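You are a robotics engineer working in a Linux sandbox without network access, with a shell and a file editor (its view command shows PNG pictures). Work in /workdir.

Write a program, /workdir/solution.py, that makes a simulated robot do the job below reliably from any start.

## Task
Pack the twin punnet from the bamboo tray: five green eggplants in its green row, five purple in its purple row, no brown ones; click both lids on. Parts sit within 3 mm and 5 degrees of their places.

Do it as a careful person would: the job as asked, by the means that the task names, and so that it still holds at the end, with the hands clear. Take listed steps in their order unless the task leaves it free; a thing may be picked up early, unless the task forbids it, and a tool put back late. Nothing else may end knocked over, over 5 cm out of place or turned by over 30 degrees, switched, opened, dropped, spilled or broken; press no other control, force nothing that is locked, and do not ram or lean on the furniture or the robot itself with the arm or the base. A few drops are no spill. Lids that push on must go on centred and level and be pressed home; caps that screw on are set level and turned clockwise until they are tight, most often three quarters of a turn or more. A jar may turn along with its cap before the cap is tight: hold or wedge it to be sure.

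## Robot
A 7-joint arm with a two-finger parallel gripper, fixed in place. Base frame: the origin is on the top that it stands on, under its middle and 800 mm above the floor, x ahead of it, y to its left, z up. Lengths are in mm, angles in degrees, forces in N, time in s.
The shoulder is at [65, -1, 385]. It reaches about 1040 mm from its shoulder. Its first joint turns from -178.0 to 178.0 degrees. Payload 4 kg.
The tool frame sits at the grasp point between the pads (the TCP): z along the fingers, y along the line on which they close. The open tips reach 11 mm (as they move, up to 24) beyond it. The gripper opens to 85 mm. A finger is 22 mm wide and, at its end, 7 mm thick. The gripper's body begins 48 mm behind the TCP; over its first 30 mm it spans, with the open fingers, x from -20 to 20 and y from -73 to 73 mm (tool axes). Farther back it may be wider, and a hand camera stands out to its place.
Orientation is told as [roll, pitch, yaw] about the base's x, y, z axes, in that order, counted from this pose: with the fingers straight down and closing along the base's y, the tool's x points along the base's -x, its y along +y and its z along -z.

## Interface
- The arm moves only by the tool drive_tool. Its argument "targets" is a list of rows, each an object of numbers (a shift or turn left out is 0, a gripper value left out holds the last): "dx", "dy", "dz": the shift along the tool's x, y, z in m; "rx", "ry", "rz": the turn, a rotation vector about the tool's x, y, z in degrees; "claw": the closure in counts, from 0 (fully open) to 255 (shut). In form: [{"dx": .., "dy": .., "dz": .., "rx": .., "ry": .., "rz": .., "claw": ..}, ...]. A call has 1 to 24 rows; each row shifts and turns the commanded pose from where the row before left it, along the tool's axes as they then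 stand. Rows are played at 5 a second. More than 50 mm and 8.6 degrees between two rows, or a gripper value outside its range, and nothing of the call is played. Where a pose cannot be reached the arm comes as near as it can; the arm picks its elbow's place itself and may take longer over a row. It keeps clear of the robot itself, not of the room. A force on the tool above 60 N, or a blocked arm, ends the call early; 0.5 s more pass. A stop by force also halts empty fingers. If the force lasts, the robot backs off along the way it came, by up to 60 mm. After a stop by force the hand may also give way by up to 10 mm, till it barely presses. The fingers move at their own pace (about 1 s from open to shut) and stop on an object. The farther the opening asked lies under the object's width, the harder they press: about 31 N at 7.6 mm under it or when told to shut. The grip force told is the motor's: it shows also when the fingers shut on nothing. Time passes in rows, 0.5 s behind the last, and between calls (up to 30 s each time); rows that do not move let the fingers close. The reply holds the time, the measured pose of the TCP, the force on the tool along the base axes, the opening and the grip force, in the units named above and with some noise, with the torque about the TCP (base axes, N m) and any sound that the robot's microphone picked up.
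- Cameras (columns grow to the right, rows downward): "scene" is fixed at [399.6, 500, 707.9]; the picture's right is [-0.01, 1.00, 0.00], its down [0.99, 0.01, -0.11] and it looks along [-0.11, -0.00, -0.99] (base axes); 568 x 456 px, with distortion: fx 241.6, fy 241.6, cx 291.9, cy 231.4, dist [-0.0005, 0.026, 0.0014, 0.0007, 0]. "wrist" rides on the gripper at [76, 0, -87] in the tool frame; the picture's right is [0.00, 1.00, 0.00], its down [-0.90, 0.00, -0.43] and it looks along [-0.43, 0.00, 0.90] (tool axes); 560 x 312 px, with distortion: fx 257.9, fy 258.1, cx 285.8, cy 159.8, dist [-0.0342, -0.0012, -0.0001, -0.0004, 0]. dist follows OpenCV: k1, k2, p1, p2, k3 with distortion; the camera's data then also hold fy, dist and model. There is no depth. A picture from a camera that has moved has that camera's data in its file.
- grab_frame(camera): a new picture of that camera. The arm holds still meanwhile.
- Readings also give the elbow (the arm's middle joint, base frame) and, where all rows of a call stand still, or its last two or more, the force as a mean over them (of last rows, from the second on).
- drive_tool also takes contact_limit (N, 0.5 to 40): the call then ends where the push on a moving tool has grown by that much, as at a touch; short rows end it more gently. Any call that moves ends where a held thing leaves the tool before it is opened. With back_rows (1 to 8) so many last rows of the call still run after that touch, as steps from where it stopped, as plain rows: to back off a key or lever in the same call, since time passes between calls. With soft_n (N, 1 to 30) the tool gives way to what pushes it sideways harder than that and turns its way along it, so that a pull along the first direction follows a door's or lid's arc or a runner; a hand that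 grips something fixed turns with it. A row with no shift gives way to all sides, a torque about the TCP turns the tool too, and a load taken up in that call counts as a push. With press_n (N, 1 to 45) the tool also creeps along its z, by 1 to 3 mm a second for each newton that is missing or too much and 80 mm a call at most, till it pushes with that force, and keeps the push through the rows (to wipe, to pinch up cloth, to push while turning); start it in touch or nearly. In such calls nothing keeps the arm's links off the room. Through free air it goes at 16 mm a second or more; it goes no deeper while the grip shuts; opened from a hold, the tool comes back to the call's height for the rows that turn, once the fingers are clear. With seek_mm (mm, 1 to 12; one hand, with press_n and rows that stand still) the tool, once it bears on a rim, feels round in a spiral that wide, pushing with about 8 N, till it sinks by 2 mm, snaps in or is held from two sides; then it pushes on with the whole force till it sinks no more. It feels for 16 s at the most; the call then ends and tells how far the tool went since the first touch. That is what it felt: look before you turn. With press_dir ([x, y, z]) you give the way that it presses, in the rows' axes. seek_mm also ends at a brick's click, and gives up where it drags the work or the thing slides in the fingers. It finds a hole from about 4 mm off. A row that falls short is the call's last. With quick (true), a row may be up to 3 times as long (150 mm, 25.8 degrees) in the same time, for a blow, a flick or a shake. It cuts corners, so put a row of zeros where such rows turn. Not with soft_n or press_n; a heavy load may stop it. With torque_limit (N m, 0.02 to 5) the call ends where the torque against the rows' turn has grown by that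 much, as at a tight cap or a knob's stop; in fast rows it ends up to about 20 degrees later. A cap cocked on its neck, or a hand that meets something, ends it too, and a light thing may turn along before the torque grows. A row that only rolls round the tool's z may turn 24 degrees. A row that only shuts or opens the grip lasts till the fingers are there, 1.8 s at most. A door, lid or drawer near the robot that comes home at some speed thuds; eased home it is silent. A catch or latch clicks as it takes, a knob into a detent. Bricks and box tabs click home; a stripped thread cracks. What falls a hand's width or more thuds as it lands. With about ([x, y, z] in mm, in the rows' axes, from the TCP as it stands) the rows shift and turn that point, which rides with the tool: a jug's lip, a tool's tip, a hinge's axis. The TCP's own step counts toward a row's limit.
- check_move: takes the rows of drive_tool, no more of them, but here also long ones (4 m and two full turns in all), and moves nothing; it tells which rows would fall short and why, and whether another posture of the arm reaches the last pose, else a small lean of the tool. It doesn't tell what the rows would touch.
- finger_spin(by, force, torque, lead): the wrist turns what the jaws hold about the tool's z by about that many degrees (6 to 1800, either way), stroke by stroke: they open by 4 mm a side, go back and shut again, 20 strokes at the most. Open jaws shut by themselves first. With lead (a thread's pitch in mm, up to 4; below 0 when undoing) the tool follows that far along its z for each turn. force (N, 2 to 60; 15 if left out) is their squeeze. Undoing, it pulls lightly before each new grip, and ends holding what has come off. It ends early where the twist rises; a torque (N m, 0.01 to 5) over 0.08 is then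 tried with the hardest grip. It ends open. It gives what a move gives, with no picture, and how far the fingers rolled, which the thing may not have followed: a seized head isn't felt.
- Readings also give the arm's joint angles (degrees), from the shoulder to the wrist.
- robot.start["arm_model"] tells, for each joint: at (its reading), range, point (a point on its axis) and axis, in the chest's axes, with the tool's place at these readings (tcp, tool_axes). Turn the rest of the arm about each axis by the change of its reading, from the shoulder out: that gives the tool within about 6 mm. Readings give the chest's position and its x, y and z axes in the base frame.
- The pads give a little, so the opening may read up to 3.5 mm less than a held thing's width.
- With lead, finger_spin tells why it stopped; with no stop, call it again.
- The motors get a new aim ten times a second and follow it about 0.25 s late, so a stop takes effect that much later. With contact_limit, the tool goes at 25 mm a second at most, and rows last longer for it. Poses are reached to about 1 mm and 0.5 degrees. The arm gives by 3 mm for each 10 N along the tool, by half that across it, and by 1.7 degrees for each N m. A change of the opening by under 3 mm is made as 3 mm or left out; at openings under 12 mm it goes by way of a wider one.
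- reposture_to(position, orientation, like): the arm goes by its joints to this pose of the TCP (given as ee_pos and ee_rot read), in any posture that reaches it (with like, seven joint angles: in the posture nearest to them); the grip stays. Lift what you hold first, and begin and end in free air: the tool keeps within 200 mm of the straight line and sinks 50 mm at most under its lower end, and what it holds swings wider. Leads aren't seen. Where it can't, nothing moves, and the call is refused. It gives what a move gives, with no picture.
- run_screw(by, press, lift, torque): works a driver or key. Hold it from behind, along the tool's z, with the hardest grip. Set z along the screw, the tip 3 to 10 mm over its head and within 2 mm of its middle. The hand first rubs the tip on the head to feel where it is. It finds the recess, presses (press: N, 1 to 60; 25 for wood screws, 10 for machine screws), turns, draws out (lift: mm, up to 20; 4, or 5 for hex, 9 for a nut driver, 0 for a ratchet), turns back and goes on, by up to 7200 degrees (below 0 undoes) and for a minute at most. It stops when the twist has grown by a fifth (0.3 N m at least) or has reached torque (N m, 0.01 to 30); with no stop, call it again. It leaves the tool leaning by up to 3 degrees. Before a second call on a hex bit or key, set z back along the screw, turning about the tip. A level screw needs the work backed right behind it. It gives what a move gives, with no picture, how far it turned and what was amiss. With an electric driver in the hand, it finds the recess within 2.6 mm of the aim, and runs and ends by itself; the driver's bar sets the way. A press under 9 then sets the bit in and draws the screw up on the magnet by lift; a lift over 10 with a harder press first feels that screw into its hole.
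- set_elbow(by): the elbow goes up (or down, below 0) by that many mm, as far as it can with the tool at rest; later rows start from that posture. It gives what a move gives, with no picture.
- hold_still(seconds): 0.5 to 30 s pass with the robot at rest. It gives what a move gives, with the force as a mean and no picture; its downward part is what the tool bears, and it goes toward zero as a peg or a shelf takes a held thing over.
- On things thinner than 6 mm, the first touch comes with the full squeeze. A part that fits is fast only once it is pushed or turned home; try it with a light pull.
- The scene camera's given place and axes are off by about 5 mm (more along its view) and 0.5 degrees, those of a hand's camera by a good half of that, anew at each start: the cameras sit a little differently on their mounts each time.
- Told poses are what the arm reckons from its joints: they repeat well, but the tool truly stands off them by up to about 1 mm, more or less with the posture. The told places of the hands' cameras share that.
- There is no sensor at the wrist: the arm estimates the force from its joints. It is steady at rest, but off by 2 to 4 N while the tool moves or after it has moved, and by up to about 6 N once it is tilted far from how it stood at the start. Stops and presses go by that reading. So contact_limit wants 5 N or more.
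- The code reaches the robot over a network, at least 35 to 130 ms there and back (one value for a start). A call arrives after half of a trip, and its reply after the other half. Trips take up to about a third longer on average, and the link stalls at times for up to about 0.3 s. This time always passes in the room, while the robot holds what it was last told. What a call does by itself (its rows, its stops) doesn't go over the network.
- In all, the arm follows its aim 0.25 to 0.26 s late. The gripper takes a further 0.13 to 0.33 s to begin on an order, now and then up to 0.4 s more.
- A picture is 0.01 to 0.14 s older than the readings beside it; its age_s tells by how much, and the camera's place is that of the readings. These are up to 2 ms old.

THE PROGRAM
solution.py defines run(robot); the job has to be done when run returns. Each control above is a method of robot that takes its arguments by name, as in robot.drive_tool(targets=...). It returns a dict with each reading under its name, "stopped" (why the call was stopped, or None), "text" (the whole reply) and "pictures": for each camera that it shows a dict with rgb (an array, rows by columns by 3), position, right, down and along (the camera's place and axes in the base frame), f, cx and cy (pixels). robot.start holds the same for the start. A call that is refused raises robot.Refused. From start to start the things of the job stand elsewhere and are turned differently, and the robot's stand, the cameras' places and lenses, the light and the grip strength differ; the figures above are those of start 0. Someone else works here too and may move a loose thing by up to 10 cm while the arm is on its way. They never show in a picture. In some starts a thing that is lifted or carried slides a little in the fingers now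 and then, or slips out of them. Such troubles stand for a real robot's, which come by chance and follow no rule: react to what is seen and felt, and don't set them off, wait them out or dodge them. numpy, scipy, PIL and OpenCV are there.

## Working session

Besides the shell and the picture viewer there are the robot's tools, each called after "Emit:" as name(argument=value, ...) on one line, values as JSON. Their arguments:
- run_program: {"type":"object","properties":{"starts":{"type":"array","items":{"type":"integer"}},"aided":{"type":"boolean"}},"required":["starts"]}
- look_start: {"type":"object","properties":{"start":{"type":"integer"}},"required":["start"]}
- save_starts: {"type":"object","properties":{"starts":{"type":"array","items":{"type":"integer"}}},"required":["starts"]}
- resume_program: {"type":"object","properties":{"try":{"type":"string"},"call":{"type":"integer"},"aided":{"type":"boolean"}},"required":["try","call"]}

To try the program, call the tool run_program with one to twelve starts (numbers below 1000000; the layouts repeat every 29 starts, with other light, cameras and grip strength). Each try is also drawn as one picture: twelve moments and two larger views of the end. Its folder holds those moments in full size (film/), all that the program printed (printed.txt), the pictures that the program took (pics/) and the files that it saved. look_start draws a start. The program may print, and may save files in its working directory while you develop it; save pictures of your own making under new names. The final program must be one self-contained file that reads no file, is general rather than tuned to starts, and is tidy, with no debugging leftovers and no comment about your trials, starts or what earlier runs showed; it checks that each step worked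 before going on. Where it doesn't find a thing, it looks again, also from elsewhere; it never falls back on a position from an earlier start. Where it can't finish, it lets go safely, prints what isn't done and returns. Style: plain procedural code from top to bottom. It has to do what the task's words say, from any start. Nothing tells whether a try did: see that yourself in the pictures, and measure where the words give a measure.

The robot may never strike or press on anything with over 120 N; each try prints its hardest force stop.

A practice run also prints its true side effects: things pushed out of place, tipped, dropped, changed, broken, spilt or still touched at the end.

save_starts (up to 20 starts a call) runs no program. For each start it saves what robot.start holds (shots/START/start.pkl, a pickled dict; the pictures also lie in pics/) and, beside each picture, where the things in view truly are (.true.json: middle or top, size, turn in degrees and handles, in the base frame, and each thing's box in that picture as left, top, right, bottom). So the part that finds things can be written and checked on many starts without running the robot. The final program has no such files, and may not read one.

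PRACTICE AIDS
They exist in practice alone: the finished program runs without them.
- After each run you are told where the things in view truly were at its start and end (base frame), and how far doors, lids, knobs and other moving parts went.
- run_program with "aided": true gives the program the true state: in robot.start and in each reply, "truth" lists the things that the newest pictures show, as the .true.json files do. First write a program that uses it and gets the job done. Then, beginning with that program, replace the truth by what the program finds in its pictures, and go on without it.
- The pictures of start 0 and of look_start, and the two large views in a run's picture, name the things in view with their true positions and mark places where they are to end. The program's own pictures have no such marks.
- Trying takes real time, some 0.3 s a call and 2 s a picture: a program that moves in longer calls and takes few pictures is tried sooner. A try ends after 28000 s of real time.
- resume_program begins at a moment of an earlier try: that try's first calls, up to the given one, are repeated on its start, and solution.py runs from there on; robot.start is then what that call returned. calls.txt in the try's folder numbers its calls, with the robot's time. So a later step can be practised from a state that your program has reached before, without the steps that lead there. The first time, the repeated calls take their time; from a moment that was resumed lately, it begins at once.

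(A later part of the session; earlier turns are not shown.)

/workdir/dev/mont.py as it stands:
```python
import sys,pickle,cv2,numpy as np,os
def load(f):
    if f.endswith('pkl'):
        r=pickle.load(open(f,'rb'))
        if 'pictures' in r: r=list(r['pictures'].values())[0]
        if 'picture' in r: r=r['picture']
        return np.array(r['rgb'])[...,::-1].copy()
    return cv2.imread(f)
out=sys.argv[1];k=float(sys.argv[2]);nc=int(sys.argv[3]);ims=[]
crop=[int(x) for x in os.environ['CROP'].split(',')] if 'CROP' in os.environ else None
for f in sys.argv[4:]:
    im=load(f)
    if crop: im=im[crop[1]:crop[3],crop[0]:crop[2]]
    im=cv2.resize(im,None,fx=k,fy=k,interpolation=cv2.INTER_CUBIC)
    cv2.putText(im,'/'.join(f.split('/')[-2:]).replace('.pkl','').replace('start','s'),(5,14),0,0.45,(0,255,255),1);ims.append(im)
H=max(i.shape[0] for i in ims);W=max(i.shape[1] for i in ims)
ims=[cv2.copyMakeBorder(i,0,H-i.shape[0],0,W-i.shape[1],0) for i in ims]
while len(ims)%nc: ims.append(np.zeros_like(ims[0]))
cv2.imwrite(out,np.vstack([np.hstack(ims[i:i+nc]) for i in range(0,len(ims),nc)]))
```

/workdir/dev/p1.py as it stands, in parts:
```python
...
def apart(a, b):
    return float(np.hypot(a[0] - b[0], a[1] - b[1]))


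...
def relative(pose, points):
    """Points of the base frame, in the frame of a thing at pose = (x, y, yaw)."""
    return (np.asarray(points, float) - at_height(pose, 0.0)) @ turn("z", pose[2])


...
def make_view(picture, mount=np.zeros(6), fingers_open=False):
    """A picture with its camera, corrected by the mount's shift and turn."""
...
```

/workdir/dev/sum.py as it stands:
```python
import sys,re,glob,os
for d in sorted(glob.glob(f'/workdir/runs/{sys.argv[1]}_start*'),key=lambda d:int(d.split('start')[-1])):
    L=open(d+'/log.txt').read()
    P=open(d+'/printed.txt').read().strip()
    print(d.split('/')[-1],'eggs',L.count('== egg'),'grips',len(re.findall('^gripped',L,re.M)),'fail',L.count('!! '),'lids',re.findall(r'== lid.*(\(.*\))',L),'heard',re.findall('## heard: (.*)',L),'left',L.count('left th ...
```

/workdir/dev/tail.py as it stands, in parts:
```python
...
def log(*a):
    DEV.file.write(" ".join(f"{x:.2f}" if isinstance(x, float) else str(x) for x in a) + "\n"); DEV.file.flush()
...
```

Emit:
run_program(starts=[3,7,8,13,17,25,26,2], aided=true)

```text
start 3: the program ran to its end; ended at 352 s after 280 calls; force stops 0; side effects: none; picture: runs/012_start3/film.png
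truly, at the start (base frame, mm): trimmed eggplant middle [528.0, 597.0, 24.0], turned 19.0 degrees; trimmed eggplant middle [494.0, 554.0, 24.0], turned 159.0 degrees; trimmed eggplant middle [461.0, 508.0, 24.0], turned -15.0 degrees; trimmed eggplant middle [542.0, 519.0, 24.0], turned 54.0 degrees; trimmed eggplant middle [507.0, 473.0, 24.0], turned 46.0 degrees; trimmed eggplant middle [627.0, 528.0, 24.0], turned -96.0 degrees; trimmed eggplant middle [590.0, 483.0, 24.0], turned -42.0 degrees; trimmed eggplant middle [554.0, 433.0, 24.0], turned 131.0 degrees; trimmed eggplant middle [634.0, 448.0, 24.0], turned -156.0 degrees; trimmed eggplant middle [600.0, 402.0, 24.0], turned -130.0 degrees; punnet lid middle [380.0, 237.0, 21.0], turned -130.0 degrees; punnet lid middle [242.0, 231.0, 21.0], turned -137.0 degrees; scale bowl middle [693.0, -99.0, 212.0], turned -135.0 degrees; scale needle middle [644.0, -50.0, 94.0], turned to -0.0 degrees (shut -60.0, open 410.0); dial scale cradle middle [693.0, -99.0, 185.0], slid to -0.0 (shut -2.0, open 16.0); zero screw middle [635.0, -157.0, 110.0], turned to 0.0 degrees (shut -150.0, open 150.0)
truly, at the end (base frame, mm): trimmed eggplant middle [376.0, 448.0, 31.0], turned 95.0 degrees; trimmed eggplant middle [393.0, 346.0, 31.0], turned 157.0 degrees; trimmed eggplant middle [496.0, 328.0, 31.0], turned -16.0 degrees; trimmed eggplant middle [363.0, 376.0, 31.0], turned 54.0 degrees; trimmed eggplant middle [466.0, 358.0, 31.0], turned 46.0 degrees; trimmed eggplant middle [332.0, 405.0, 31.0], turned -3.0 degrees; trimmed eggplant middle [436.0, 389.0, 31.0], turned 50.0 degrees; trimmed eggplant middle [452.0, 286.0, 31.0], turned 134.0 degrees; trimmed eggplant middle [407.0, 419.0, 31.0], turned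 -61.0 degrees; trimmed eggplant middle [421.0, 315.0, 31.0], turned -129.0 degrees; punnet lid middle [436.0, 389.0, 39.0], turned -135.0 degrees; punnet lid middle [392.0, 345.0, 39.0], turned -135.0 degrees; twin punnet middle [414.0, 367.0, 18.0], turned -135.0 degrees; bamboo tray middle [565.0, 499.0, 8.0], turned -127.0 degrees; spoiled eggplant middle [578.0, 565.0, 24.0], turned 152.0 degrees; spoiled eggplant middle [670.0, 493.0, 24.0], turned -179.0 degrees
truly, parts that move: scale needle turns from -60 (shut) to 410 (open) degrees: -0 at the start, -0 to -0 on the way, -0 at the end; dial scale cradle slides from -2 (shut) to 16 (open) mm: -0 at the start, -0 to -0 on the way, -0 at the end; zero screw turns from -150 (shut) to 150 (open) degrees: 0 at the start, 0 to 0 on the way, 0 at the end

start 7: the program ran to its end; ended at 360 s after 310 calls; force stops 0; side effects: none; picture: runs/012_start7/film.png
truly, at the start (base frame, mm): trimmed eggplant middle [407.0, 520.0, 24.0], turned 14.0 degrees; trimmed eggplant middle [369.0, 480.0, 24.0], turned 153.0 degrees; trimmed eggplant middle [332.0, 438.0, 24.0], turned -21.0 degrees; trimmed eggplant middle [414.0, 441.0, 24.0], turned 48.0 degrees; trimmed eggplant middle [374.0, 399.0, 24.0], turned 40.0 degrees; trimmed eggplant middle [499.0, 441.0, 24.0], turned -101.0 degrees; trimmed eggplant middle [458.0, 400.0, 24.0], turned -48.0 degrees; trimmed eggplant middle [417.0, 354.0, 24.0], turned 126.0 degrees; trimmed eggplant middle [498.0, 361.0, 24.0], turned -161.0 degrees; trimmed eggplant middle [459.0, 319.0, 24.0], turned -135.0 degrees; punnet lid middle [270.0, 126.0, 21.0], turned -139.0 degrees; punnet lid middle [211.0, 56.0, 21.0], turned -130.0 degrees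; twin punnet middle [308.0, 262.0, 18.0], turned -135.0 degrees
truly, at the end (base frame, mm): trimmed eggplant middle [270.0, 345.0, 31.0], turned 13.0 degrees; trimmed eggplant middle [285.0, 241.0, 31.0], turned 156.0 degrees; trimmed eggplant middle [389.0, 223.0, 31.0], turned -21.0 degrees; trimmed eggplant middle [256.0, 271.0, 31.0], turned 48.0 degrees; trimmed eggplant middle [360.0, 253.0, 31.0], turned 40.0 degrees; trimmed eggplant middle [225.0, 300.0, 31.0], turned -102.0 degrees; trimmed eggplant middle [299.0, 314.0, 31.0], turned -48.0 degrees; trimmed eggplant middle [345.0, 180.0, 31.0], turned 126.0 degrees; trimmed eggplant middle [329.0, 285.0, 31.0], turned -162.0 degrees; trimmed eggplant middle [314.0, 211.0, 31.0], turned -135.0 degrees; punnet lid middle [330.0, 284.0, 39.0], turned -135.0 degrees; punnet lid middle [286.0, 240.0, 39.0], turned -135.0 degrees; twin punnet middle [308.0, 262.0, 18.0], turned -135.0 degrees; bamboo tray middle [435.0, 419.0, 8.0], turned -133.0 degrees; spoiled eggplant middle [454.0, 483.0, 24.0], turned 147.0 degrees; spoiled eggplant middle [538.0, 402.0, 24.0], turned 176.0 degrees

start 8: the program ran to its end; ended at 346 s after 280 calls; force stops 0; side effects: none; picture: runs/012_start8/film.png
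truly, at the start (base frame, mm): trimmed eggplant middle [810.0, 99.0, 24.0], turned -40.0 degrees; trimmed eggplant middle [756.0, 105.0, 24.0], turned 100.0 degrees; trimmed eggplant middle [699.0, 110.0, 24.0], turned -74.0 degrees; trimmed eggplant middle [751.0, 47.0, 24.0], turned -5.0 degrees; trimmed eggplant middle [693.0, 53.0, 24.0], turned -14.0 degrees; trimmed eggplant middle [801.0, -22.0, 24.0], turned -155.0 degrees; trimmed eggplant middle [744.0, -13.0, 24.0], turned -101.0 degrees; trimmed eggplant middle [683.0, -8.0, 24.0], turned 72.0 degrees; trimmed eggplant middle [736.0, -69.0, 24.0], turned 145.0 degrees; trimmed eggplant middle [680.0, -63.0, 24.0], turned 171.0 degrees; punnet lid middle [434.0, 15.0, 21.0], turned 179.0 degrees; punnet lid middle [303.0, 42.0, 21.0], turned 154.0 degrees; twin punnet middle [553.0, 17.0, 18.0], turned 180.0 degrees; scale needle middle [420.0, -441.0, 94.0], turned to -0.0 degrees (shut -60.0, open 410.0); scale bowl middle [420.0, -510.0, 212.0], turned 180.0 degrees; dial scale cradle middle [420.0, -510.0, 185.0], slid to -0.0 (shut -2.0, open 16.0)
truly, at the end (base frame, mm): trimmed eggplant middle [586.0, 101.0, 31.0], turned 44.0 degrees; trimmed eggplant middle [521.0, 60.0, 31.0], turned 100.0 degrees; trimmed eggplant middle [583.0, -24.0, 31.0], turned -75.0 degrees; trimmed eggplant middle [522.0, 18.0, 31.0], turned -6.0 degrees; trimmed eggplant middle [582.0, -68.0, 31.0], turned -12.0 degrees; trimmed eggplant middle [523.0, 103.0, 31.0], turned -63.0 degrees; trimmed eggplant middle [586.0, 58.0, 31.0], turned -102.0 degrees; trimmed eggplant middle [522.0, -25.0, 31.0], turned 72.0 degrees; trimmed eggplant middle [585.0, 19.0, 31.0], turned 145.0 degrees; trimmed eggplant middle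 [522.0, -66.0, 31.0], turned 171.0 degrees; punnet lid middle [584.0, 17.0, 39.0], turned -180.0 degrees; punnet lid middle [522.0, 17.0, 39.0], turned 180.0 degrees; twin punnet middle [553.0, 17.0, 18.0], turned 180.0 degrees; bamboo tray middle [745.0, 16.0, 8.0], turned 174.0 degrees; spoiled eggplant middle [808.0, 39.0, 24.0], turned 93.0 degrees; spoiled eggplant middle [793.0, -77.0, 24.0], turned 122.0 degrees
truly, parts that move: scale needle turns from -60 (shut) to 410 (open) degrees: -0 at the start, -0 to -0 on the way, -0 at the end; dial scale cradle slides from -2 (shut) to 16 (open) mm: -0 at the start, -0 to -0 on the way, -0 at the end; top left drawer unit drawer slides from 0 (shut) to 393 (open) mm: 0 at the start, 0 to 0 on the way, 0 at the end; top right drawer unit drawer slides from 0 (shut) to 393 (open) mm: 0 at the start, 0 to 0 on the way, 0 at the end

start 13: the program ran to its end; ended at 93 s after 72 calls; force stops 0; side effects: none; picture: runs/012_start13/film.png
truly, at the start (base frame, mm): trimmed eggplant middle [561.0, 568.0, 24.0], turned 15.0 degrees; trimmed eggplant middle [524.0, 527.0, 24.0], turned 155.0 degrees; trimmed eggplant middle [488.0, 483.0, 24.0], turned -19.0 degrees; trimmed eggplant middle [569.0, 489.0, 24.0], turned 50.0 degrees; trimmed eggplant middle [531.0, 446.0, 24.0], turned 42.0 degrees; trimmed eggplant middle [655.0, 492.0, 24.0], turned -100.0 degrees; trimmed eggplant middle [615.0, 450.0, 24.0], turned -46.0 degrees; trimmed eggplant middle [576.0, 403.0, 24.0], turned 127.0 degrees; trimmed eggplant middle [656.0, 412.0, 24.0], turned -160.0 degrees; trimmed eggplant middle [619.0, 368.0, 24.0], turned -134.0 degrees; punnet lid middle [325.0, 282.0, 21.0], turned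 -131.0 degrees; punnet lid middle [217.0, 215.0, 21.0], turned -111.0 degrees; scale bowl middle [693.0, -99.0, 212.0], turned -135.0 degrees; dial scale middle [693.0, -99.0, 83.0], turned -135.0 degrees; zero screw middle [635.0, -157.0, 110.0], turned to 0.0 degrees (shut -150.0, open 150.0); red carrier bag middle [843.0, 168.0, 22.0]
truly, at the end (base frame, mm): trimmed eggplant middle [561.0, 568.0, 24.0], turned 15.0 degrees; trimmed eggplant middle [524.0, 527.0, 24.0], turned 155.0 degrees; trimmed eggplant middle [488.0, 483.0, 24.0], turned -19.0 degrees; trimmed eggplant middle [569.0, 489.0, 24.0], turned 50.0 degrees; trimmed eggplant middle [531.0, 446.0, 24.0], turned 42.0 degrees; trimmed eggplant middle [655.0, 492.0, 24.0], turned -100.0 degrees; trimmed eggplant middle [615.0, 450.0, 24.0], turned -46.0 degrees; trimmed eggplant middle [576.0, 403.0, 24.0], turned 127.0 degrees; trimmed eggplant middle [656.0, 412.0, 24.0], turned -160.0 degrees; trimmed eggplant middle [619.0, 368.0, 24.0], turned -134.0 degrees; punnet lid middle [325.0, 282.0, 21.0], turned -131.0 degrees; punnet lid middle [217.0, 215.0, 21.0], turned -111.0 degrees; spoiled eggplant middle [609.0, 532.0, 24.0], turned 148.0 degrees; bamboo tray middle [591.0, 468.0, 8.0], turned -131.0 degrees; twin punnet middle [414.0, 368.0, 18.0], turned -135.0 degrees; spoiled eggplant middle [695.0, 454.0, 24.0], turned 177.0 degrees
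truly, parts that move: zero screw turns from -150 (shut) to 150 (open) degrees: 0 at the start, 0 to 0 on the way, 0 at the end
Stopped: an eggplant could not be brought to its cell
Not done: the green row lacks 5 eggplants.
Not done: the green row's lid is not clicked on.
Not done: the purple row lacks 5 eggplants.
Not done: the purple row's lid is not clicked on.

start 17: the program ran to its end; ended at 348 s after 294 calls; force stops 0; side effects: none; picture: runs/012_start17/film.png
truly, at the start (base frame, mm): trimmed eggplant middle [494.0, 526.0, 24.0], turned 11.0 degrees; trimmed eggplant middle [454.0, 488.0, 24.0], turned 150.0 degrees; trimmed eggplant middle [414.0, 448.0, 24.0], turned -24.0 degrees; trimmed eggplant middle [496.0, 447.0, 24.0], turned 45.0 degrees; trimmed eggplant middle [455.0, 406.0, 24.0], turned 37.0 degrees; trimmed eggplant middle [582.0, 442.0, 24.0], turned -104.0 degrees; trimmed eggplant middle [538.0, 404.0, 24.0], turned -51.0 degrees; trimmed eggplant middle [495.0, 360.0, 24.0], turned 123.0 degrees; trimmed eggplant middle [576.0, 362.0, 24.0], turned -164.0 degrees; trimmed eggplant middle [536.0, 322.0, 24.0], turned -138.0 degrees; punnet lid middle [259.0, 211.0, 21.0], turned -139.0 degrees; punnet lid middle [206.0, 86.0, 21.0], turned -112.0 degrees; twin punnet middle [344.0, 297.0, 18.0], turned -135.0 degrees; bamboo tray middle [517.0, 423.0, 8.0], turned -136.0 degrees; spoiled eggplant middle [539.0, 486.0, 24.0], turned 144.0 degrees; spoiled eggplant middle [619.0, 401.0, 24.0], turned 173.0 degrees
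truly, at the end (base frame, mm): trimmed eggplant middle [304.0, 379.0, 31.0], turned 11.0 degrees; trimmed eggplant middle [321.0, 276.0, 31.0], turned 150.0 degrees; trimmed eggplant middle [395.0, 289.0, 31.0], turned -24.0 degrees; trimmed eggplant middle [291.0, 306.0, 31.0], turned 45.0 degrees; trimmed eggplant middle [426.0, 259.0, 31.0], turned 37.0 degrees; trimmed eggplant middle [260.0, 335.0, 31.0], turned -104.0 degrees; trimmed eggplant middle [335.0, 349.0, 31.0], turned -51.0 degrees; trimmed eggplant middle [376.0, 214.0, 31.0], turned 121.0 degrees; trimmed eggplant middle [364.0, 319.0, 31.0], turned -163.0 degrees; trimmed eggplant middle [350.0, 245.0, 31.0], turned -138.0 degrees; punnet lid middle [365.0, 319.0, 39.0], turned -135.0 degrees; punnet lid middle [321.0, 275.0, 39.0], turned -135.0 degrees; twin punnet middle [343.0, 297.0, 18.0], turned -135.0 degrees; bamboo tray middle [517.0, 423.0, 8.0], turned -136.0 degrees; spoiled eggplant middle [539.0, 486.0, 24.0], turned 144.0 degrees; spoiled eggplant middle [619.0, 401.0, 24.0], turned 173.0 degrees
truly, parts that move: scale needle turns from -60 (shut) to 410 (open) degrees: -0 at the start, -0 to -0 on the way, -0 at the end

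start 25: the program ran to its end; ended at 378 s after 319 calls; force stops 0; side effects: none; picture: runs/012_start25/film.png
truly, at the start (base frame, mm): trimmed eggplant middle [509.0, 579.0, 24.0], turned 10.0 degrees; trimmed eggplant middle [469.0, 541.0, 24.0], turned 150.0 degrees; trimmed eggplant middle [429.0, 501.0, 24.0], turned -25.0 degrees; trimmed eggplant middle [510.0, 499.0, 24.0], turned 44.0 degrees; trimmed eggplant middle [468.0, 459.0, 24.0], turned 36.0 degrees; trimmed eggplant middle [596.0, 493.0, 24.0], turned -105.0 degrees; trimmed eggplant middle [552.0, 456.0, 24.0], turned -52.0 degrees; trimmed eggplant middle [508.0, 412.0, 24.0], turned 122.0 degrees; trimmed eggplant middle [589.0, 413.0, 24.0], turned -165.0 degrees; trimmed eggplant middle [548.0, 374.0, 24.0], turned -139.0 degrees; punnet lid middle [282.0, 254.0, 21.0], turned -133.0 degrees; punnet lid middle [197.0, 159.0, 21.0], turned -109.0 degrees; scale bowl middle [658.0, -134.0, 212.0], turned -135.0 degrees; twin punnet middle [379.0, 332.0, 18.0], turned -135.0 degrees; zero screw middle [600.0, -192.0, 110.0], turned to 0.0 degrees (shut -150.0, open 150.0); dial scale middle [657.0, -134.0, 83.0], turned -135.0 degrees
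truly, at the end (base frame, mm): trimmed eggplant middle [341.0, 416.0, 31.0], turned 94.0 degrees; trimmed eggplant middle [327.0, 342.0, 31.0], turned 150.0 degrees; trimmed eggplant middle [430.0, 324.0, 31.0], turned -25.0 degrees; trimmed eggplant middle [357.0, 311.0, 31.0], turned 44.0 degrees; trimmed eggplant middle [460.0, 295.0, 31.0], turned 36.0 degrees; trimmed eggplant middle [298.0, 372.0, 31.0], turned -13.0 degrees; trimmed eggplant middle [371.0, 385.0, 31.0], turned -52.0 degrees; trimmed eggplant middle [418.0, 251.0, 31.0], turned 122.0 degrees; trimmed eggplant middle [402.0, 356.0, 31.0], turned -158.0 degrees; trimmed eggplant middle [386.0, 280.0, 31.0], turned -139.0 degrees; punnet lid middle [401.0, 355.0, 39.0], turned -135.0 degrees; punnet lid middle [357.0, 311.0, 39.0], turned -135.0 degrees; twin punnet middle [379.0, 333.0, 18.0], turned -135.0 degrees; bamboo tray middle [530.0, 475.0, 8.0], turned -136.0 degrees; spoiled eggplant middle [554.0, 538.0, 24.0], turned 143.0 degrees; spoiled eggplant middle [632.0, 452.0, 24.0], turned 172.0 degrees
truly, parts that move: zero screw turns from -150 (shut) to 150 (open) degrees: 0 at the start, 0 to 0 on the way, 0 at the end

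start 26: the program ran to its end; ended at 352 s after 281 calls; force stops 0; side effects: none; picture: runs/012_start26/film.png
truly, at the start (base frame, mm): trimmed eggplant middle [491.0, 603.0, 24.0], turned 2.0 degrees; trimmed eggplant middle [445.0, 571.0, 24.0], turned 142.0 degrees; trimmed eggplant middle [400.0, 537.0, 24.0], turned -33.0 degrees; trimmed eggplant middle [481.0, 524.0, 24.0], turned 36.0 degrees; trimmed eggplant middle [434.0, 491.0, 24.0], turned 28.0 degrees; trimmed eggplant middle [564.0, 506.0, 24.0], turned -113.0 degrees; trimmed eggplant middle [516.0, 475.0, 24.0], turned -60.0 degrees; trimmed eggplant middle [466.0, 438.0, 24.0], turned 114.0 degrees; trimmed eggplant middle [547.0, 428.0, 24.0], turned -173.0 degrees; trimmed eggplant middle [501.0, 395.0, 24.0], turned -147.0 degrees; punnet lid middle [297.0, 223.0, 21.0], turned -125.0 degrees; punnet lid middle [130.0, 216.0, 21.0], turned 36.0 degrees; twin punnet middle [344.0, 368.0, 18.0], turned -135.0 degrees; bamboo tray middle [497.0, 498.0, 8.0], turned -144.0 degrees; spoiled eggplant middle [529.0, 557.0, 24.0], turned 135.0 degrees; spoiled eggplant middle [595.0, 460.0, 24.0], turned 164.0 degrees
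truly, at the end (base frame, mm): trimmed eggplant middle [307.0, 452.0, 31.0], turned 84.0 degrees; trimmed eggplant middle [292.0, 376.0, 31.0], turned 141.0 degrees; trimmed eggplant middle [397.0, 360.0, 31.0], turned -32.0 degrees; trimmed eggplant middle [322.0, 346.0, 31.0], turned 37.0 degrees; trimmed eggplant middle [428.0, 331.0, 31.0], turned 28.0 degrees; trimmed eggplant middle [261.0, 406.0, 31.0], turned -112.0 degrees; trimmed eggplant middle [337.0, 419.0, 31.0], turned -60.0 degrees; trimmed eggplant middle [353.0, 316.0, 31.0], turned 114.0 degrees; trimmed eggplant middle [366.0, 390.0, 31.0], turned -173.0 degrees; trimmed eggplant middle [382.0, 286.0, 31.0], turned -147.0 degrees; punnet lid middle [366.0, 390.0, 39.0], turned -135.0 degrees; punnet lid middle [322.0, 346.0, 39.0], turned 45.0 degrees; twin punnet middle [344.0, 368.0, 18.0], turned -135.0 degrees; bamboo tray middle [497.0, 498.0, 8.0], turned -144.0 degrees; spoiled eggplant middle [529.0, 557.0, 24.0], turned 135.0 degrees; spoiled eggplant middle [595.0, 460.0, 24.0], turned 164.0 degrees

start 2: the program ran to its end; ended at 391 s after 339 calls; force stops 0; side effects: none; picture: runs/012_start2/film.png
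truly, at the start (base frame, mm): trimmed eggplant middle [767.0, 55.0, 24.0], turned -39.0 degrees; trimmed eggplant middle [712.0, 61.0, 24.0], turned 101.0 degrees; trimmed eggplant middle [655.0, 64.0, 24.0], turned -74.0 degrees; trimmed eggplant middle [708.0, 2.0, 24.0], turned -5.0 degrees; trimmed eggplant middle [650.0, 7.0, 24.0], turned -13.0 degrees; trimmed eggplant middle [760.0, -66.0, 24.0], turned -154.0 degrees; trimmed eggplant middle [703.0, -58.0, 24.0], turned -101.0 degrees; trimmed eggplant middle [641.0, -54.0, 24.0], turned 73.0 degrees; trimmed eggplant middle [695.0, -114.0, 24.0], turned 146.0 degrees; trimmed eggplant middle [639.0, -109.0, 24.0], turned 172.0 degrees; punnet lid middle [372.0, -58.0, 21.0], turned 180.0 degrees; punnet lid middle [273.0, -47.0, 21.0], turned 174.0 degrees; twin punnet middle [503.0, -33.0, 18.0], turned 180.0 degrees; spoiled eggplant middle [753.0, -121.0, 24.0], turned 123.0 degrees; bamboo tray middle [703.0, -29.0, 8.0], turned 175.0 degrees; spoiled eggplant middle [766.0, -5.0, 24.0], turned 94.0 degrees
truly, at the end (base frame, mm): trimmed eggplant middle [534.0, 52.0, 31.0], turned -45.0 degrees; trimmed eggplant middle [472.0, 10.0, 31.0], turned 101.0 degrees; trimmed eggplant middle [534.0, -75.0, 31.0], turned -74.0 degrees; trimmed eggplant middle [471.0, -33.0, 31.0], turned -3.0 degrees; trimmed eggplant middle [533.0, -118.0, 31.0], turned -12.0 degrees; trimmed eggplant middle [473.0, 53.0, 31.0], turned -154.0 degrees; trimmed eggplant middle [534.0, 10.0, 31.0], turned -100.0 degrees; trimmed eggplant middle [470.0, -75.0, 31.0], turned 73.0 degrees; trimmed eggplant middle [534.0, -33.0, 31.0], turned 146.0 degrees; trimmed eggplant middle [472.0, -118.0, 31.0], turned 173.0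 degrees; punnet lid middle [534.0, -33.0, 39.0], turned -180.0 degrees; punnet lid middle [472.0, -33.0, 39.0], turned -180.0 degrees; twin punnet middle [503.0, -33.0, 18.0], turned -180.0 degrees; bamboo tray middle [703.0, -29.0, 8.0], turned 175.0 degrees; spoiled eggplant middle [753.0, -121.0, 24.0], turned 123.0 degrees; spoiled eggplant middle [766.0, -5.0, 24.0], turned 94.0 degrees
```

```bash
cd /workdir; python3 dev/sum.py 012; sed -n '1,200p' runs/012_start13/log.txt | grep -v 'pic ' | sed -n '8,26p' | cut -c1-200; echo; for s in 3 7 8 17 25 26 2; do echo "-- $s"; grep -E '^lid held 22|^lid on row|sink (6|7)[0-9]' runs/012_start$s/log.txt | sed 's/stopped in row.*/STOP/' | awk '!/^lid held/ || (n++%2==1)' | tr '\n' ';' | sed 's/  */ /g' | cut -c1-900; echo; done
```

```text
012_start2 eggs 10 grips 12 fail 0 lids ['(-90, 0, 0)', '(-90, 0, 0)', '(-90, 20, 0)', '(-90, 0, 0)', '(-90, 0, 0)', '(-90, 0, 0)'] heard ['snap', 'snap'] left 0 
012_start3 eggs 10 grips 11 fail 0 lids ['(-90, 0, 0)', '(-90, 0, 0)'] heard ['snap', 'snap'] left 0 
012_start7 eggs 10 grips 11 fail 0 lids ['(-90, 5, 0)', '(-90, 0, 0)', '(-90, 25, 0)', '(-90, 0, 0)'] heard ['snap', 'snap'] left 0 
012_start8 eggs 10 grips 10 fail 0 lids ['(-90, 0, 0)', '(-270, 5, 0)', '(-90, 0, 0)'] heard ['snap', 'snap'] left 0 
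012_start13 eggs 8 grips 0 fail 8 lids [] heard [] left 0 ht to its cell
Not done: the green row lacks 5 eggplants.
Not done: the green row's lid is not clicked on.
Not done: the purple row lacks 5 eggplants.
Not done: the purple row's lid is not clicked on.
012_start17 eggs 10 grips 11 fail 0 lids ['(-90, 0, 0)', '(-90, 20, 0)', '(-90, 0, 0)'] heard ['snap', 'snap'] left 0 
012_start25 eggs 10 grips 13 fail 0 lids ['(-90, 0, 0)', '(-90, 15, 0)', '(-90, 0, 0)'] heard ['snap', 'snap'] left 0 
012_start26 eggs 10 grips 10 fail 0 lids ['(-90, 0, 0)', '(-90, 0, 75)', '(-90, 0, 0)'] heard ['snap', 'snap'] left 0 
survey []
  move [510.  474.4 318.3] [-0.3  0.5 -0.3] [-0.2 -0.1  0.1] 85.20 [ 0.2 -0.1  0.5] None
survey [(1, [134.0, 20.0]), (1, [246.0, 29.0]), (1, [202.0, -149.0]), (1, [139.0, -37.0]), (1, [201.0, -93.0]), (-1, [259.0, -93.0]), (-1, [146.0, -154.0]), (-1, [139.0, -99.0]), (-1, [197.0, -33.0]),
== egg 1 [488.1 480.2  23. ] to [497.6 333.   30. ]
  move [525.4 446.9 102. ] [ 0.3 -0.4  0. ] [ 0.1 -0.  -0.1] 47.20 [ 0.1 -0.3  0.8] None
aim 1.00 [486.6 481.6  23. ]
  move [488.1 480.2  76. ] [-0.2  0.1  0. ] [ 0.1 -0.1  0. ] 47.20 [ 0.4 -0.2  0.8] None
aim 1.00 [488.7 484.3  23. ]
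meet [487.6 483.   23.1] 1.72
!! egg failed
survey []
  move [488.  480.3 110. ] [ 0.2 -0.1  0. ] [0.1 0.  0.1] 47.20 [-1.1  0.3  1.5] None
  move [510.  474.4 318.3] [-0.3 -0.3  0.5] [-0.   0.2  0.1] 85.20 [0.8 0.9 0.2] None
survey [(1, [134.0, 21.0]), (1, [246.0, 29.0]), (1, [202.0, -149.0]), (1, [139.0, -37.0]), (1, [200.0, -93.0]), (-1, [146.0, -154.0]), (-1, [259.0, -92.0]), (-1, [139.0, -99.0]), (-1, [191.0, 26.0]), 
== egg 1 [487.7 480.4  23. ] to [497.6 333.   30. ]
  move [490.5 430.5 102. ] [ 0.3 -0.5 -0.1] [-0.2  0.2  0. ] 47.20 [0.1 0.5 0.4] None
aim 1.00 [486.5 482.4  23. ]
  move [487.7 480.4  76. ] [-0.6 -0.5 -0.3] [ 0.  -0.1  0.1] 47.20 [-0.5  0.4  0.8] None
aim 1.00 [489.8 483.1  23. ]

-- 3
lid held 22 [ 0.8 -1.6 21.6] [-1.2 0.1 0.1] 0.95 53.20; sink 71.00 [436.5 390.1 70.8] 53.20 [-0.6 -0.4 1.2] 0 ; sink 71.80 [436.7 390.1 71.3] 53.20 [-0.6 -0.4 1.3] 0 ;lid on row [ 0.4 -0.5 1.1] [ 1.3 -0. 0.1] 0.94; sink 67.70 [436.5 389.9 83.2] 19.60 [ 0.4 -1.5 1.4] 1 STOP;lid on row [ 0.9 -0.4 -0.2] [ 1.5 -0. 0.1] 0.94;lid held 22 [ 0.5 -1.1 22.5] [ 0.1 -0.1 0.2] 0.95 52.80; sink 70.40 [392.7 346.4 73.7] 52.80 [-0.4 -0.9 2.1] 1 STOP; sink 74.70 [391.6 346.7 74.7] 52.80 [0.5 0.1 0.8] 1 ;lid on row [ 1. -0.1 1. ] [ 1.5 -0. -0.4] 0.94; sink 67.70 [392.7 345.7 83.3] 17.60 [-2.4 -1.6 5.4] 2 STOP;lid on row [-0.9 -0.5 -0.9] [ 0.8 -0. -0.2] 0.94;

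-- 7
lid held 22 [-0.3 -0. 23. ] [-0. -0.2 -0.1] 0.97 52.80; sink 71.00 [329.6 283.6 71.3] 52.80 [-3.2 -0.4 1.6] 0 ; sink 72.30 [329.6 283.4 72.3] 52.80 [-2.7 -0.8 0.8] 0 ;lid on row [-0.3 -0.1 0.5] [ 0.3 -0. -0.1] 0.98; sink 67.70 [330.3 283.4 83. ] 20.10 [-0.8 -0.5 3.7] 1 STOP;lid on row [-0.1 -0.6 -0.9] [ 0.2 -0. 0.1] 0.98;lid held 22 [ 0.5 -0.3 23.2] [0.2 0. 0.1] 0.97 52.80; sink 70.40 [286. 239.2 73.6] 52.80 [-1.3 -1.2 1.7] 1 STOP; sink 74.60 [285.9 239.2 74.4] 52.80 [-2. -1.2 0. ] 1 ;lid on row [ 0.4 -0.2 0.7] [ 0.5 0. -0.1] 0.98; sink 67.70 [286.4 240.1 83. ] 20.50 [-1.9 -2.5 3.9] 2 STOP;lid on row [ 0.4 -0.6 -1.1] [-0.1 0. -0.1] 0.98;

-- 8
lid held 22 [-0.4 -0.9 21.8] [0. 0.1 0.2] 0.96 52.90; sink 70.70 [584.1 17.7 72.9] 52.90 [-3.5 1.2 3.1] 0 ; sink 73.90 [584. 16. 73.3] 52.90 [-2.3 -0.9 -1.1] 0 ;lid on row [-0.7 -2.6 0.2] [0.7 0. 0.2] 0.97; sink 67.70 [584.1 16.8 83.1] 19.90 [-1.9 -1.9 4.3] 1 STOP;lid on row [-0.1 -2.1 -0.7] [0.6 0. 0.2] 0.98;lid held 22 [-0.6 -0.9 22. ] [-0. 0.1 0.2] 0.97 52.90; sink 71.00 [522.4 17.2 73.4] 52.90 [-1.3 -2.8 4.5] 1 ; sink 74.40 [521.5 17.5 74.1] 52.90 [ 0. -2.7 -1.1] 1 ;lid on row [ 0.1 -1.1 0.4] [ 0.4 -0. -0.1] 0.98; sink 67.70 [521.8 17.6 83.2] 19.90 [-2.2 -1.2 1.5] 2 STOP;lid on row [ 0.1 -0.9 -0.3] [ 0.9 -0. -0.1] 0.97;

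-- 17
lid held 22 [ 0.4 -0.2 22.4] [-0.2 0.2 -0.4] 0.96 52.80; sink 70.70 [365.6 319.4 70.8] 52.80 [ 0.4 -2.3 -0.2] 0 ; sink 71.80 [365.9 319.3 72. ] 52.80 [-0.1 -2.5 -0.4] 0 ;lid on row [ 0.4 -0.5 0.2] [0.1 0. 0.1] 0.96; sink 67.70 [366. 319. 83.] 20.50 [-2. -2.7 1.7] 1 STOP;lid on row [ 0.8 -0.5 -1. ] [ 0.5 -0. 0.1] 0.96;lid held 22 [-0.6 -0.6 21.9] [-0.6 0.2 -0.1] 0.96 52.80; sink 70.50 [320.9 274.7 73.6] 52.80 [-0.3 -0.8 0.7] 1 STOP; sink 74.60 [321.1 274.9 74.5] 52.80 [0.3 0.1 0.1] 1 ;lid on row [-0. -0.7 0.2] [ 0.2 -0. -0.2] 0.96; sink 67.70 [321.7 275.8 82.8] 27.70 [-0.1 -0.8 1.4] 2 STOP;lid on row [-0.3 -1. -2.2] [-0.5 -0. -0. ] 0.96;

-- 25
lid held 22 [ 0.2 -1. 21.4] [-0.5 0. -0.2] 0.97 53.20; sink 70.70 [401.1 354.7 70.7] 53.20 [-0.8 -1.9 1.7] 0 ; sink 71.70 [401. 354.7 71.5] 53.20 [ 0.4 -2.6 1.8] 0 ;lid on row [0.4 0. 0.6] [ 0.8 -0. -0.2] 0.97; sink 67.70 [401.7 355.3 83.1] 20.40 [0.5 1.2 4.1] 1 STOP;lid on row [ 0.7 -0.2 -0.1] [ 0.9 -0. -0.1] 0.97;lid held 22 [ 0.1 0.1 21.9] [-0. -0.1 0.2] 0.97 52.80; sink 70.70 [357.4 310.2 73.7] 52.80 [ 0.1 -2.6 1.2] 1 STOP; sink 74.70 [357.5 310.1 74.7] 52.80 [ 0.4 -1.2 0. ] 1 ;lid on row [ 0.7 -0.3 0.6] [ 0.8 0. -0.2] 0.97; sink 67.70 [357.4 311.4 83.4] 20.00 [-0.9 0.2 4.9] 2 STOP;lid on row [ 0.7 -0.2 -0.5] [0.8 0. 0. ] 0.97;

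-- 26
lid held 22 [ 0.5 -0.6 21.3] [-0.3 -0.1 0.1] 0.97 52.90; sink 70.50 [365.9 391. 76.3] 52.90 [ 0. -0.5 1. ] 0 STOP; sink 77.30 [366. 390.1 76.6] 52.90 [-0.1 -1.1 0.2] 0 ;lid on row [-0.5 -1.6 -0.2] [-0.2 -0. -0.1] 0.97; sink 67.70 [365.5 389.9 83.3] 20.00 [ 1. -2. 3.2] 1 STOP;lid on row [ 0.3 -0.7 -1. ] [0.6 0. 0. ] 0.96;lid held 22 [ 0.9 -1.1 21.4] [-0.5 -0. 0.2] 0.97 52.90; sink 70.30 [322.4 346.7 76.1] 52.90 [ 0.8 -1.4 2.3] 1 STOP; sink 77.10 [322.3 346.6 76.3] 52.90 [ 0.7 -1.3 1.3] 1 ;lid on row [ 0.2 -1. 0.2] [ 0.2 -0. 0. ] 0.98; sink 67.70 [322.3 346.2 83.3] 19.60 [ 1.8 -0.7 3.5] 2 STOP;lid on row [-0.5 -1.3 -1.4] [-0.2 -0. -0. ] 0.98;

-- 2
lid held 22 [-0.2 -0.7 21.6] [-0.9 0.1 -0.3] 0.96 52.90; sink 71.30 [533.7 -33.5 71.6] 52.90 [-0.5 0.6 0. ] 0 ; sink 72.60 [533.6 -33.4 72.5] 52.90 [ 0. 0.2 -0.5] 0 ;lid on row [-0.2 -1.3 -0.5] [-0.2 0. -0.4] 0.96; sink 67.70 [534.5 -32.8 83.5] 19.70 [-0.9 0. 2.5] 1 STOP;lid on row [ 0.6 -1. -1.7] [-0.5 0. -0.3] 0.96;lid held 22 [ 0.9 -1. 21.1] [-0.9 0.2 -0. ] 0.96 52.10; sink 70.70 [472.4 -32.8 74.3] 52.10 [-1. 0.6 0.8] 1 STOP; sink 75.30 [472.1 -32.9 74.6] 52.10 [-0.7 0.2 -2. ] 1 ;lid on row [ 0.5 -2.9 1.1] [-2.6 0. -0.1] 0.96; sink 67.70 [472.5 -32.3 83.5] 20.80 [-1. -0.8 2.6] 2 STOP;lid on row [ 0.5 -2.5 -5.2] [-3.2 0. -0. ] 0.96;
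```

```bash
cd /workdir; grep -h '^punnet' runs/01[12]_*/log.txt; grep -v 'pic ' runs/012_start13/log.txt | head -8 | cut -c1-150; grep -n -E '^== lid|^lid seen|^lid gripped|^stickers|STOP|stopped' runs/012_start2/log.txt | cut -c1-150 | tail -22; R=runs/012_start13; ls $R/*.pkl | wc -l; python3 dev/mont.py dev/a.png 0.8 3 $R/00[0-8].pkl
```

```text
punnet [379.  331.6  44.9] [-0.7  3.2  2.2  0.1 -0.   0.1] 121.55
punnet [413.6 366.5  48.2] [ 1.9  1.5 -0.1 -0.3  0.5 -3.1] 125.66
punnet [343.4 296.7  44.9] [-0.2  1.4 -6.4 -0.   0.   0.1] 123.54
punnet [502.7 -33.1  -0.1] [-4.9  0.5 -1.7  0.3  0.   0.2] 124.18
punnet [379.3 332.5  44.9] [ 0.5 -0.2  0.3 -0.2 -0.3  0.2] 128.04
punnet [343.8 367.8  45.1] [-0.3  0.3 -5.3 -0.3 -0.   0.1] 117.18
punnet [414.2 367.6  45.1] [-1.8  1.5  0.6  0.1  0.4 -0. ] 115.82
punnet [308.1 261.8  44.9] [ 1.   0.6  6.5  0.1 -0.1  0.1] 114.46
punnet [552.3  17.   -0.1] [-1.4  2.8  4.   0.3  0.1 -0. ] 124.07
  move [411.3 371.1 148.2] [ 0.  -0.5  0. ] [ 0.1  0.1 -0. ] 85.20 [-0.6  0.6  1. ] None
  move [432.5 382.4 243.5] [ 0.3  0.1 -0.4] [ 0.   0.2 -0.2] 85.20 [-0.7  0.6  0.8] None
  move [407.  356.8 129.1] [-0.4 -0.5 -0.6] [ 0.   0.2 -0.1] 85.20 [-0.5  0.2  0.3] None
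  move [421.2 361.1 148.2] [-0.5  0.3 -0.4] [-0.2  0.1 -0. ] 85.20 [ 0.4 -0.3  0.3] None
  move [354.5 187.6 281.4] [-0.1  0.2  0.1] [-0.1 -0.1  0.2] 85.20 [-0.5 -0.1  0.7] None
  move [465.2 317.3 182.3] [-0.4 -0.1 -1. ] [-0.   0.   0.3] 85.20 [0.5 1.2 0.9] None
punnet [413.6 366.5  48.2] [ 1.9  1.5 -0.1 -0.3  0.5 -3.1] 125.66
survey []
293:== lid 1 [372.2 -58.3  41. ] (-90, 0, 0)
297:lid seen [ 0.2 -0.4  0. ] [ 0.   0.  -0.1] 0.96
300:lid gripped [371.9 -58.7  52.3] 46.40
321:  sink 67.70 [534.5 -32.8  83.5] 19.70 [-0.9  0.   2.5] 1 stopped in row 12: the force on the tool changed by as much 
327:stickers [([-230.0, -14.0], np.float64(0.97))]
328:== lid -1 [272.4 -47.   41. ] (-90, 20, 0)
332:lid seen [ 0.5 -0.5  0. ] [ 0.   0.  -0.2] 0.95
335:lid gripped [272.3 -54.2  50.5] 46.40
343:stickers [([-107.0, -30.0], np.float64(0.97))]
344:== lid -1 [395.7 -62.9  41. ] (-90, 0, 0)
348:lid seen [ 0.6 -0.2  0. ] [ 0.  0. -0.] 0.96
351:lid gripped [396.1 -63.2  51.8] 45.60
356:stickers [([-107.0, -30.0], np.float64(0.97))]
357:== lid -1 [395.8 -62.8  41. ] (-90, 0, 0)
361:lid seen [ 0.2 -0.3  0. ] [ 0.   0.  -0.1] 0.96
364:lid gripped [396.  -63.   51.5] 42.90
369:stickers [([-107.0, -30.0], np.float64(0.97))]
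370:== lid -1 [395.5 -62.7  41. ] (-90, 0, 0)
374:lid seen [ 0.6 -0.2  0. ] [ 0.   0.  -0.1] 0.94
377:lid gripped [396.4 -62.3  51.7] 45.90
389:  sink 70.70 [472.4 -32.8  74.3] 52.10 [-1.   0.6  0.8] 1 stopped in row 11: the force on the tool changed by as much 
398:  sink 67.70 [472.5 -32.3  83.5] 20.80 [-1.  -0.8  2.6] 2 stopped in row 10: the force on the tool changed by as much 
32
```

View /workdir/dev/a.png

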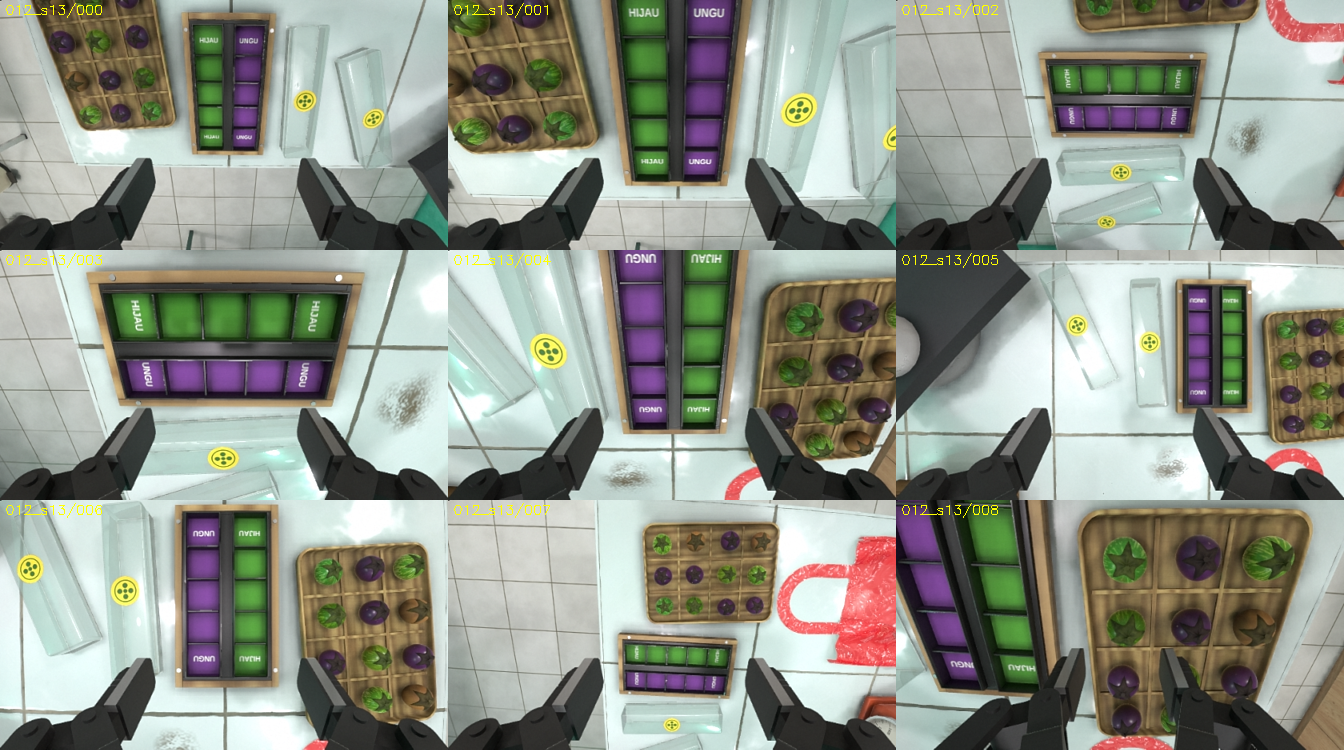

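```bash
cd /workdir; R=runs/012_start2; sed -n '348,404p' $R/log.txt | grep -v '^  move' | cut -c1-160 | sed 's/(.ant[^)]*), //'; N=$(ls $R/*.pkl | wc -l); echo $N; CROP=180,110,400,270 python3 dev/mont.py dev/a.png 1.6 4 $(ls $R/*.pkl | tail -15 | sed -n '1p;2p;5p;8p;9p;11p;13p;14p')
```

```text
lid seen [ 0.6 -0.2  0. ] [ 0.  0. -0.] 0.96
  sink 51.00 [395.9 -63.1  51. ] 68.30 [ 0.3 -0.1  0.2] 1 
lid gripped [396.1 -63.2  51.8] 45.60
  pic 82 call 297 [('lid', [396.0, -63.0, 21.0], 180.0, 0)]
  pic 83 call 301 
stickers [([-107.0, -30.0], np.float64(0.97))]
== lid -1 [395.8 -62.8  41. ] (-90, 0, 0)
  pic 84 call 304 [('lid', [396.0, -63.0, 21.0], 180.0, 0)]
lid seen [ 0.2 -0.3  0. ] [ 0.   0.  -0.1] 0.96
  sink 51.00 [396.2 -63.1  49.9] 68.00 [-0.8 -0.3 -1.1] 1 
lid gripped [396.  -63.   51.5] 42.90
  pic 85 call 308 [('lid', [396.0, -63.0, 21.0], 180.0, 0)]
  pic 86 call 312 
stickers [([-107.0, -30.0], np.float64(0.97))]
== lid -1 [395.5 -62.7  41. ] (-90, 0, 0)
  pic 87 call 315 [('lid', [396.0, -63.0, 21.0], 180.0, 0)]
lid seen [ 0.6 -0.2  0. ] [ 0.   0.  -0.1] 0.94
  sink 51.00 [396.1 -62.3  50.5] 68.00 [-1.3 -0.4 -0.2] 1 
lid gripped [396.4 -62.3  51.7] 45.90
  pic 88 call 319 [('lid', [396.0, -63.0, 21.0], 180.0, 0)]
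  pic 89 call 322 [('lid', [472.0, -33.0, 88.0], -180.0, 0)]
lid held 50 [ 0.4 -0.5 49. ] [-0.4 -0.   0.2] 0.96 45.90
  pic 90 call 324 [('lid', [472.0, -32.0, 61.0], -180.0, 0)]
lid held 22 [ 0.9 -1.  21.1] [-0.9  0.2  0. ] 0.96 52.10
  pic 91 call 326 [('lid', [472.0, -33.0, 61.0], -180.0, 0)]
lid held 22 [ 0.9 -1.  21.1] [-0.9  0.2 -0. ] 0.96 52.10
  sink 70.70 [472.4 -32.8  74.3] 52.10 [-1.   0.6  0.8] 1 stopped in row 11: the force on the tool changed by as much 
  pic 92 call 328 [('lid', [472.0, -33.0, 44.0], 180.0, 0)]
  sink 75.30 [472.1 -32.9  74.6] 52.10 [-0.7  0.2 -2. ] 1 
  pic 93 call 333 [('lid', [472.0, -33.0, 44.0], -180.0, 0)]
lid on row [ 0.5 -2.9  1.1] [-2.6  0.  -0.1] 0.96
  ## heard: snap
  sink 67.70 [472.5 -32.3  83.5] 20.80 [-1.  -0.8  2.6] 2 stopped in row 10: the force on the tool changed by as much 
  pic 94 call 337 [('lid', [472.0, -33.0, 39.0], -180.0, 0)]
lid on row [ 0.5 -2.5 -5.2] [-3.2  0.  -0. ] 0.96
  pic 95 call 339 
96
```

View /workdir/dev/a.png

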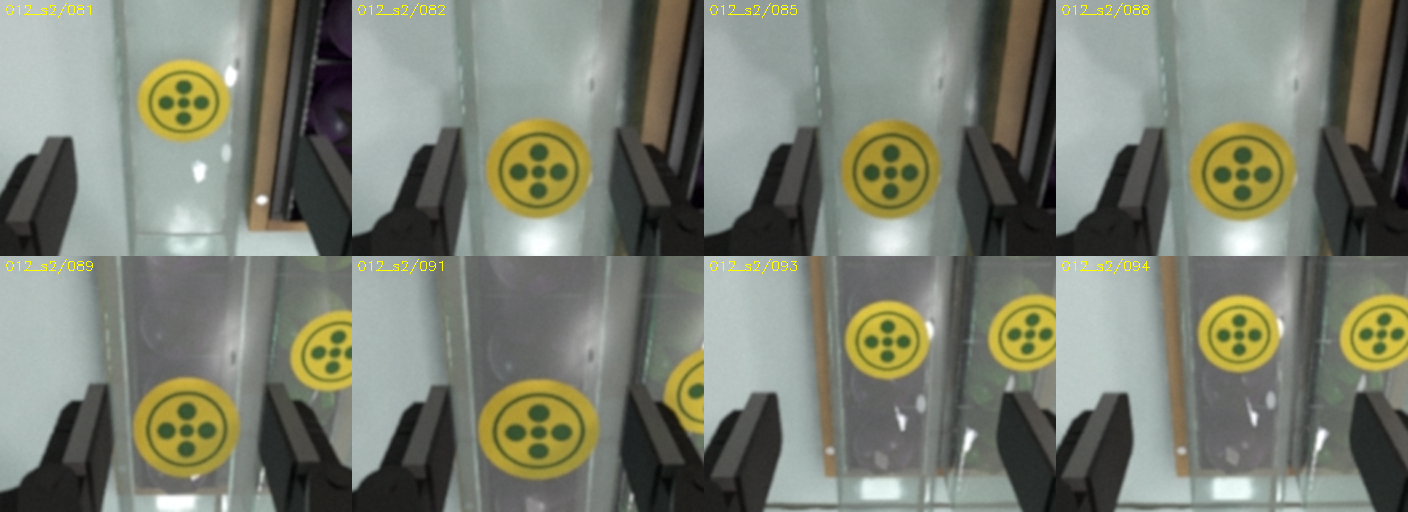

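```bash
cd /workdir; cat > dev/ev.py <<'E'
import sys,re,glob,pickle;sys.path.insert(0,'/workdir/dev')
from p1 import *
np.set_printoptions(suppress=True,precision=1,linewidth=200)
def things(r):
    T=r['truth']; return T['things'] if isinstance(T,dict) else T
def load(d,n): return pickle.load(open(f'{d}/{n:03d}.pkl','rb'))
def view(r): return make_view(r['picture'],r['mount'],r['width']>82)
def egg_near(r,p): return min([t for t in things(r) if 'egg' in t['name']],key=lambda t:apart(t['centre'],p))
def events(d):
    L=open(d+'/log.txt').read().splitlines();n=None;tag=None;out=[]
    for l in L:
        m=re.match(r'  pic (\d+)',l)
        if m:
            n=int(m[1])
            if tag: out.append((tag,n,None));tag=None
        elif l.startswith('gripped'): tag='grip'
        elif l.startswith('held'): tag='held'
        elif l.startswith('egg '): out.append(('check',n,l))
    return out
if __name__=='__main__':
  A=[]
  for d in sorted(glob.glob(f'/workdir/runs/{sys.argv[1]}_start*')):
    o=d.split('/')[-1];g=None
    for tag,n,l in events(d):
        r=load(d,n);p,R=r['ee']
        if tag=='grip': t=egg_near(r,p);g=(t['centre']-p)@R
        if tag=='held':
            t=egg_near(r,p);h=(t['centre']-p)@R
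            if np.linalg.norm(h-g)>1.8 or t['tilt']>5: o+=f" [slide {n} {h-g} tilt {t['tilt']}]"
        if tag=='check':
            q=p+60*R[:,0];t=egg_near(r,q);P=r['punnet']
            rel=relative(P,t['centre']);cell=np.array([np.sign(rel[0])*31,np.round(rel[1]/42.5)*42.5])
            v=[float(x) for x in re.findall(r'-?[\d.]+',l)]
            e=np.array(v[1:3])-(rel[:2]-cell);A.append(np.r_[np.sign(rel[0]),v[0],e,rel[:2]-cell])
            if np.hypot(*v[1:3])>2.2 or np.linalg.norm(e)>2 or t['tilt']>4: o+=f" ({n}{'GP'[rel[0]<0]} sh{v[0]} seen{np.array(v[1:3])} true{rel[:2]-cell} t{t['tilt']})"
    print(o)
  A=np.array(A);np.set_printoptions(precision=2)
  for c in (1,-1): print(c,A[A[:,0]==c,1:].mean(0),A[A[:,0]==c,1:].std(0),A[A[:,0]==c,1].min())
E
python3 dev/ev.py 012
```

```text
012_start13Traceback (most recent call last):
  File "/workdir/dev/ev.py", line 35, in <module>
    if np.hypot(*v[1:3])>2.2 or np.linalg.norm(e)>2 or t['tilt']>4: o+=f" ({n}{'GP'[rel[0]<0]} sh{v[0]} seen{np.array(v[1:3])} true{rel[:2]-cell} t{t['tilt']})"
                                                                               ~~~~^^^^^^^^^^
TypeError: string indices must be integers, not 'numpy.bool'
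```

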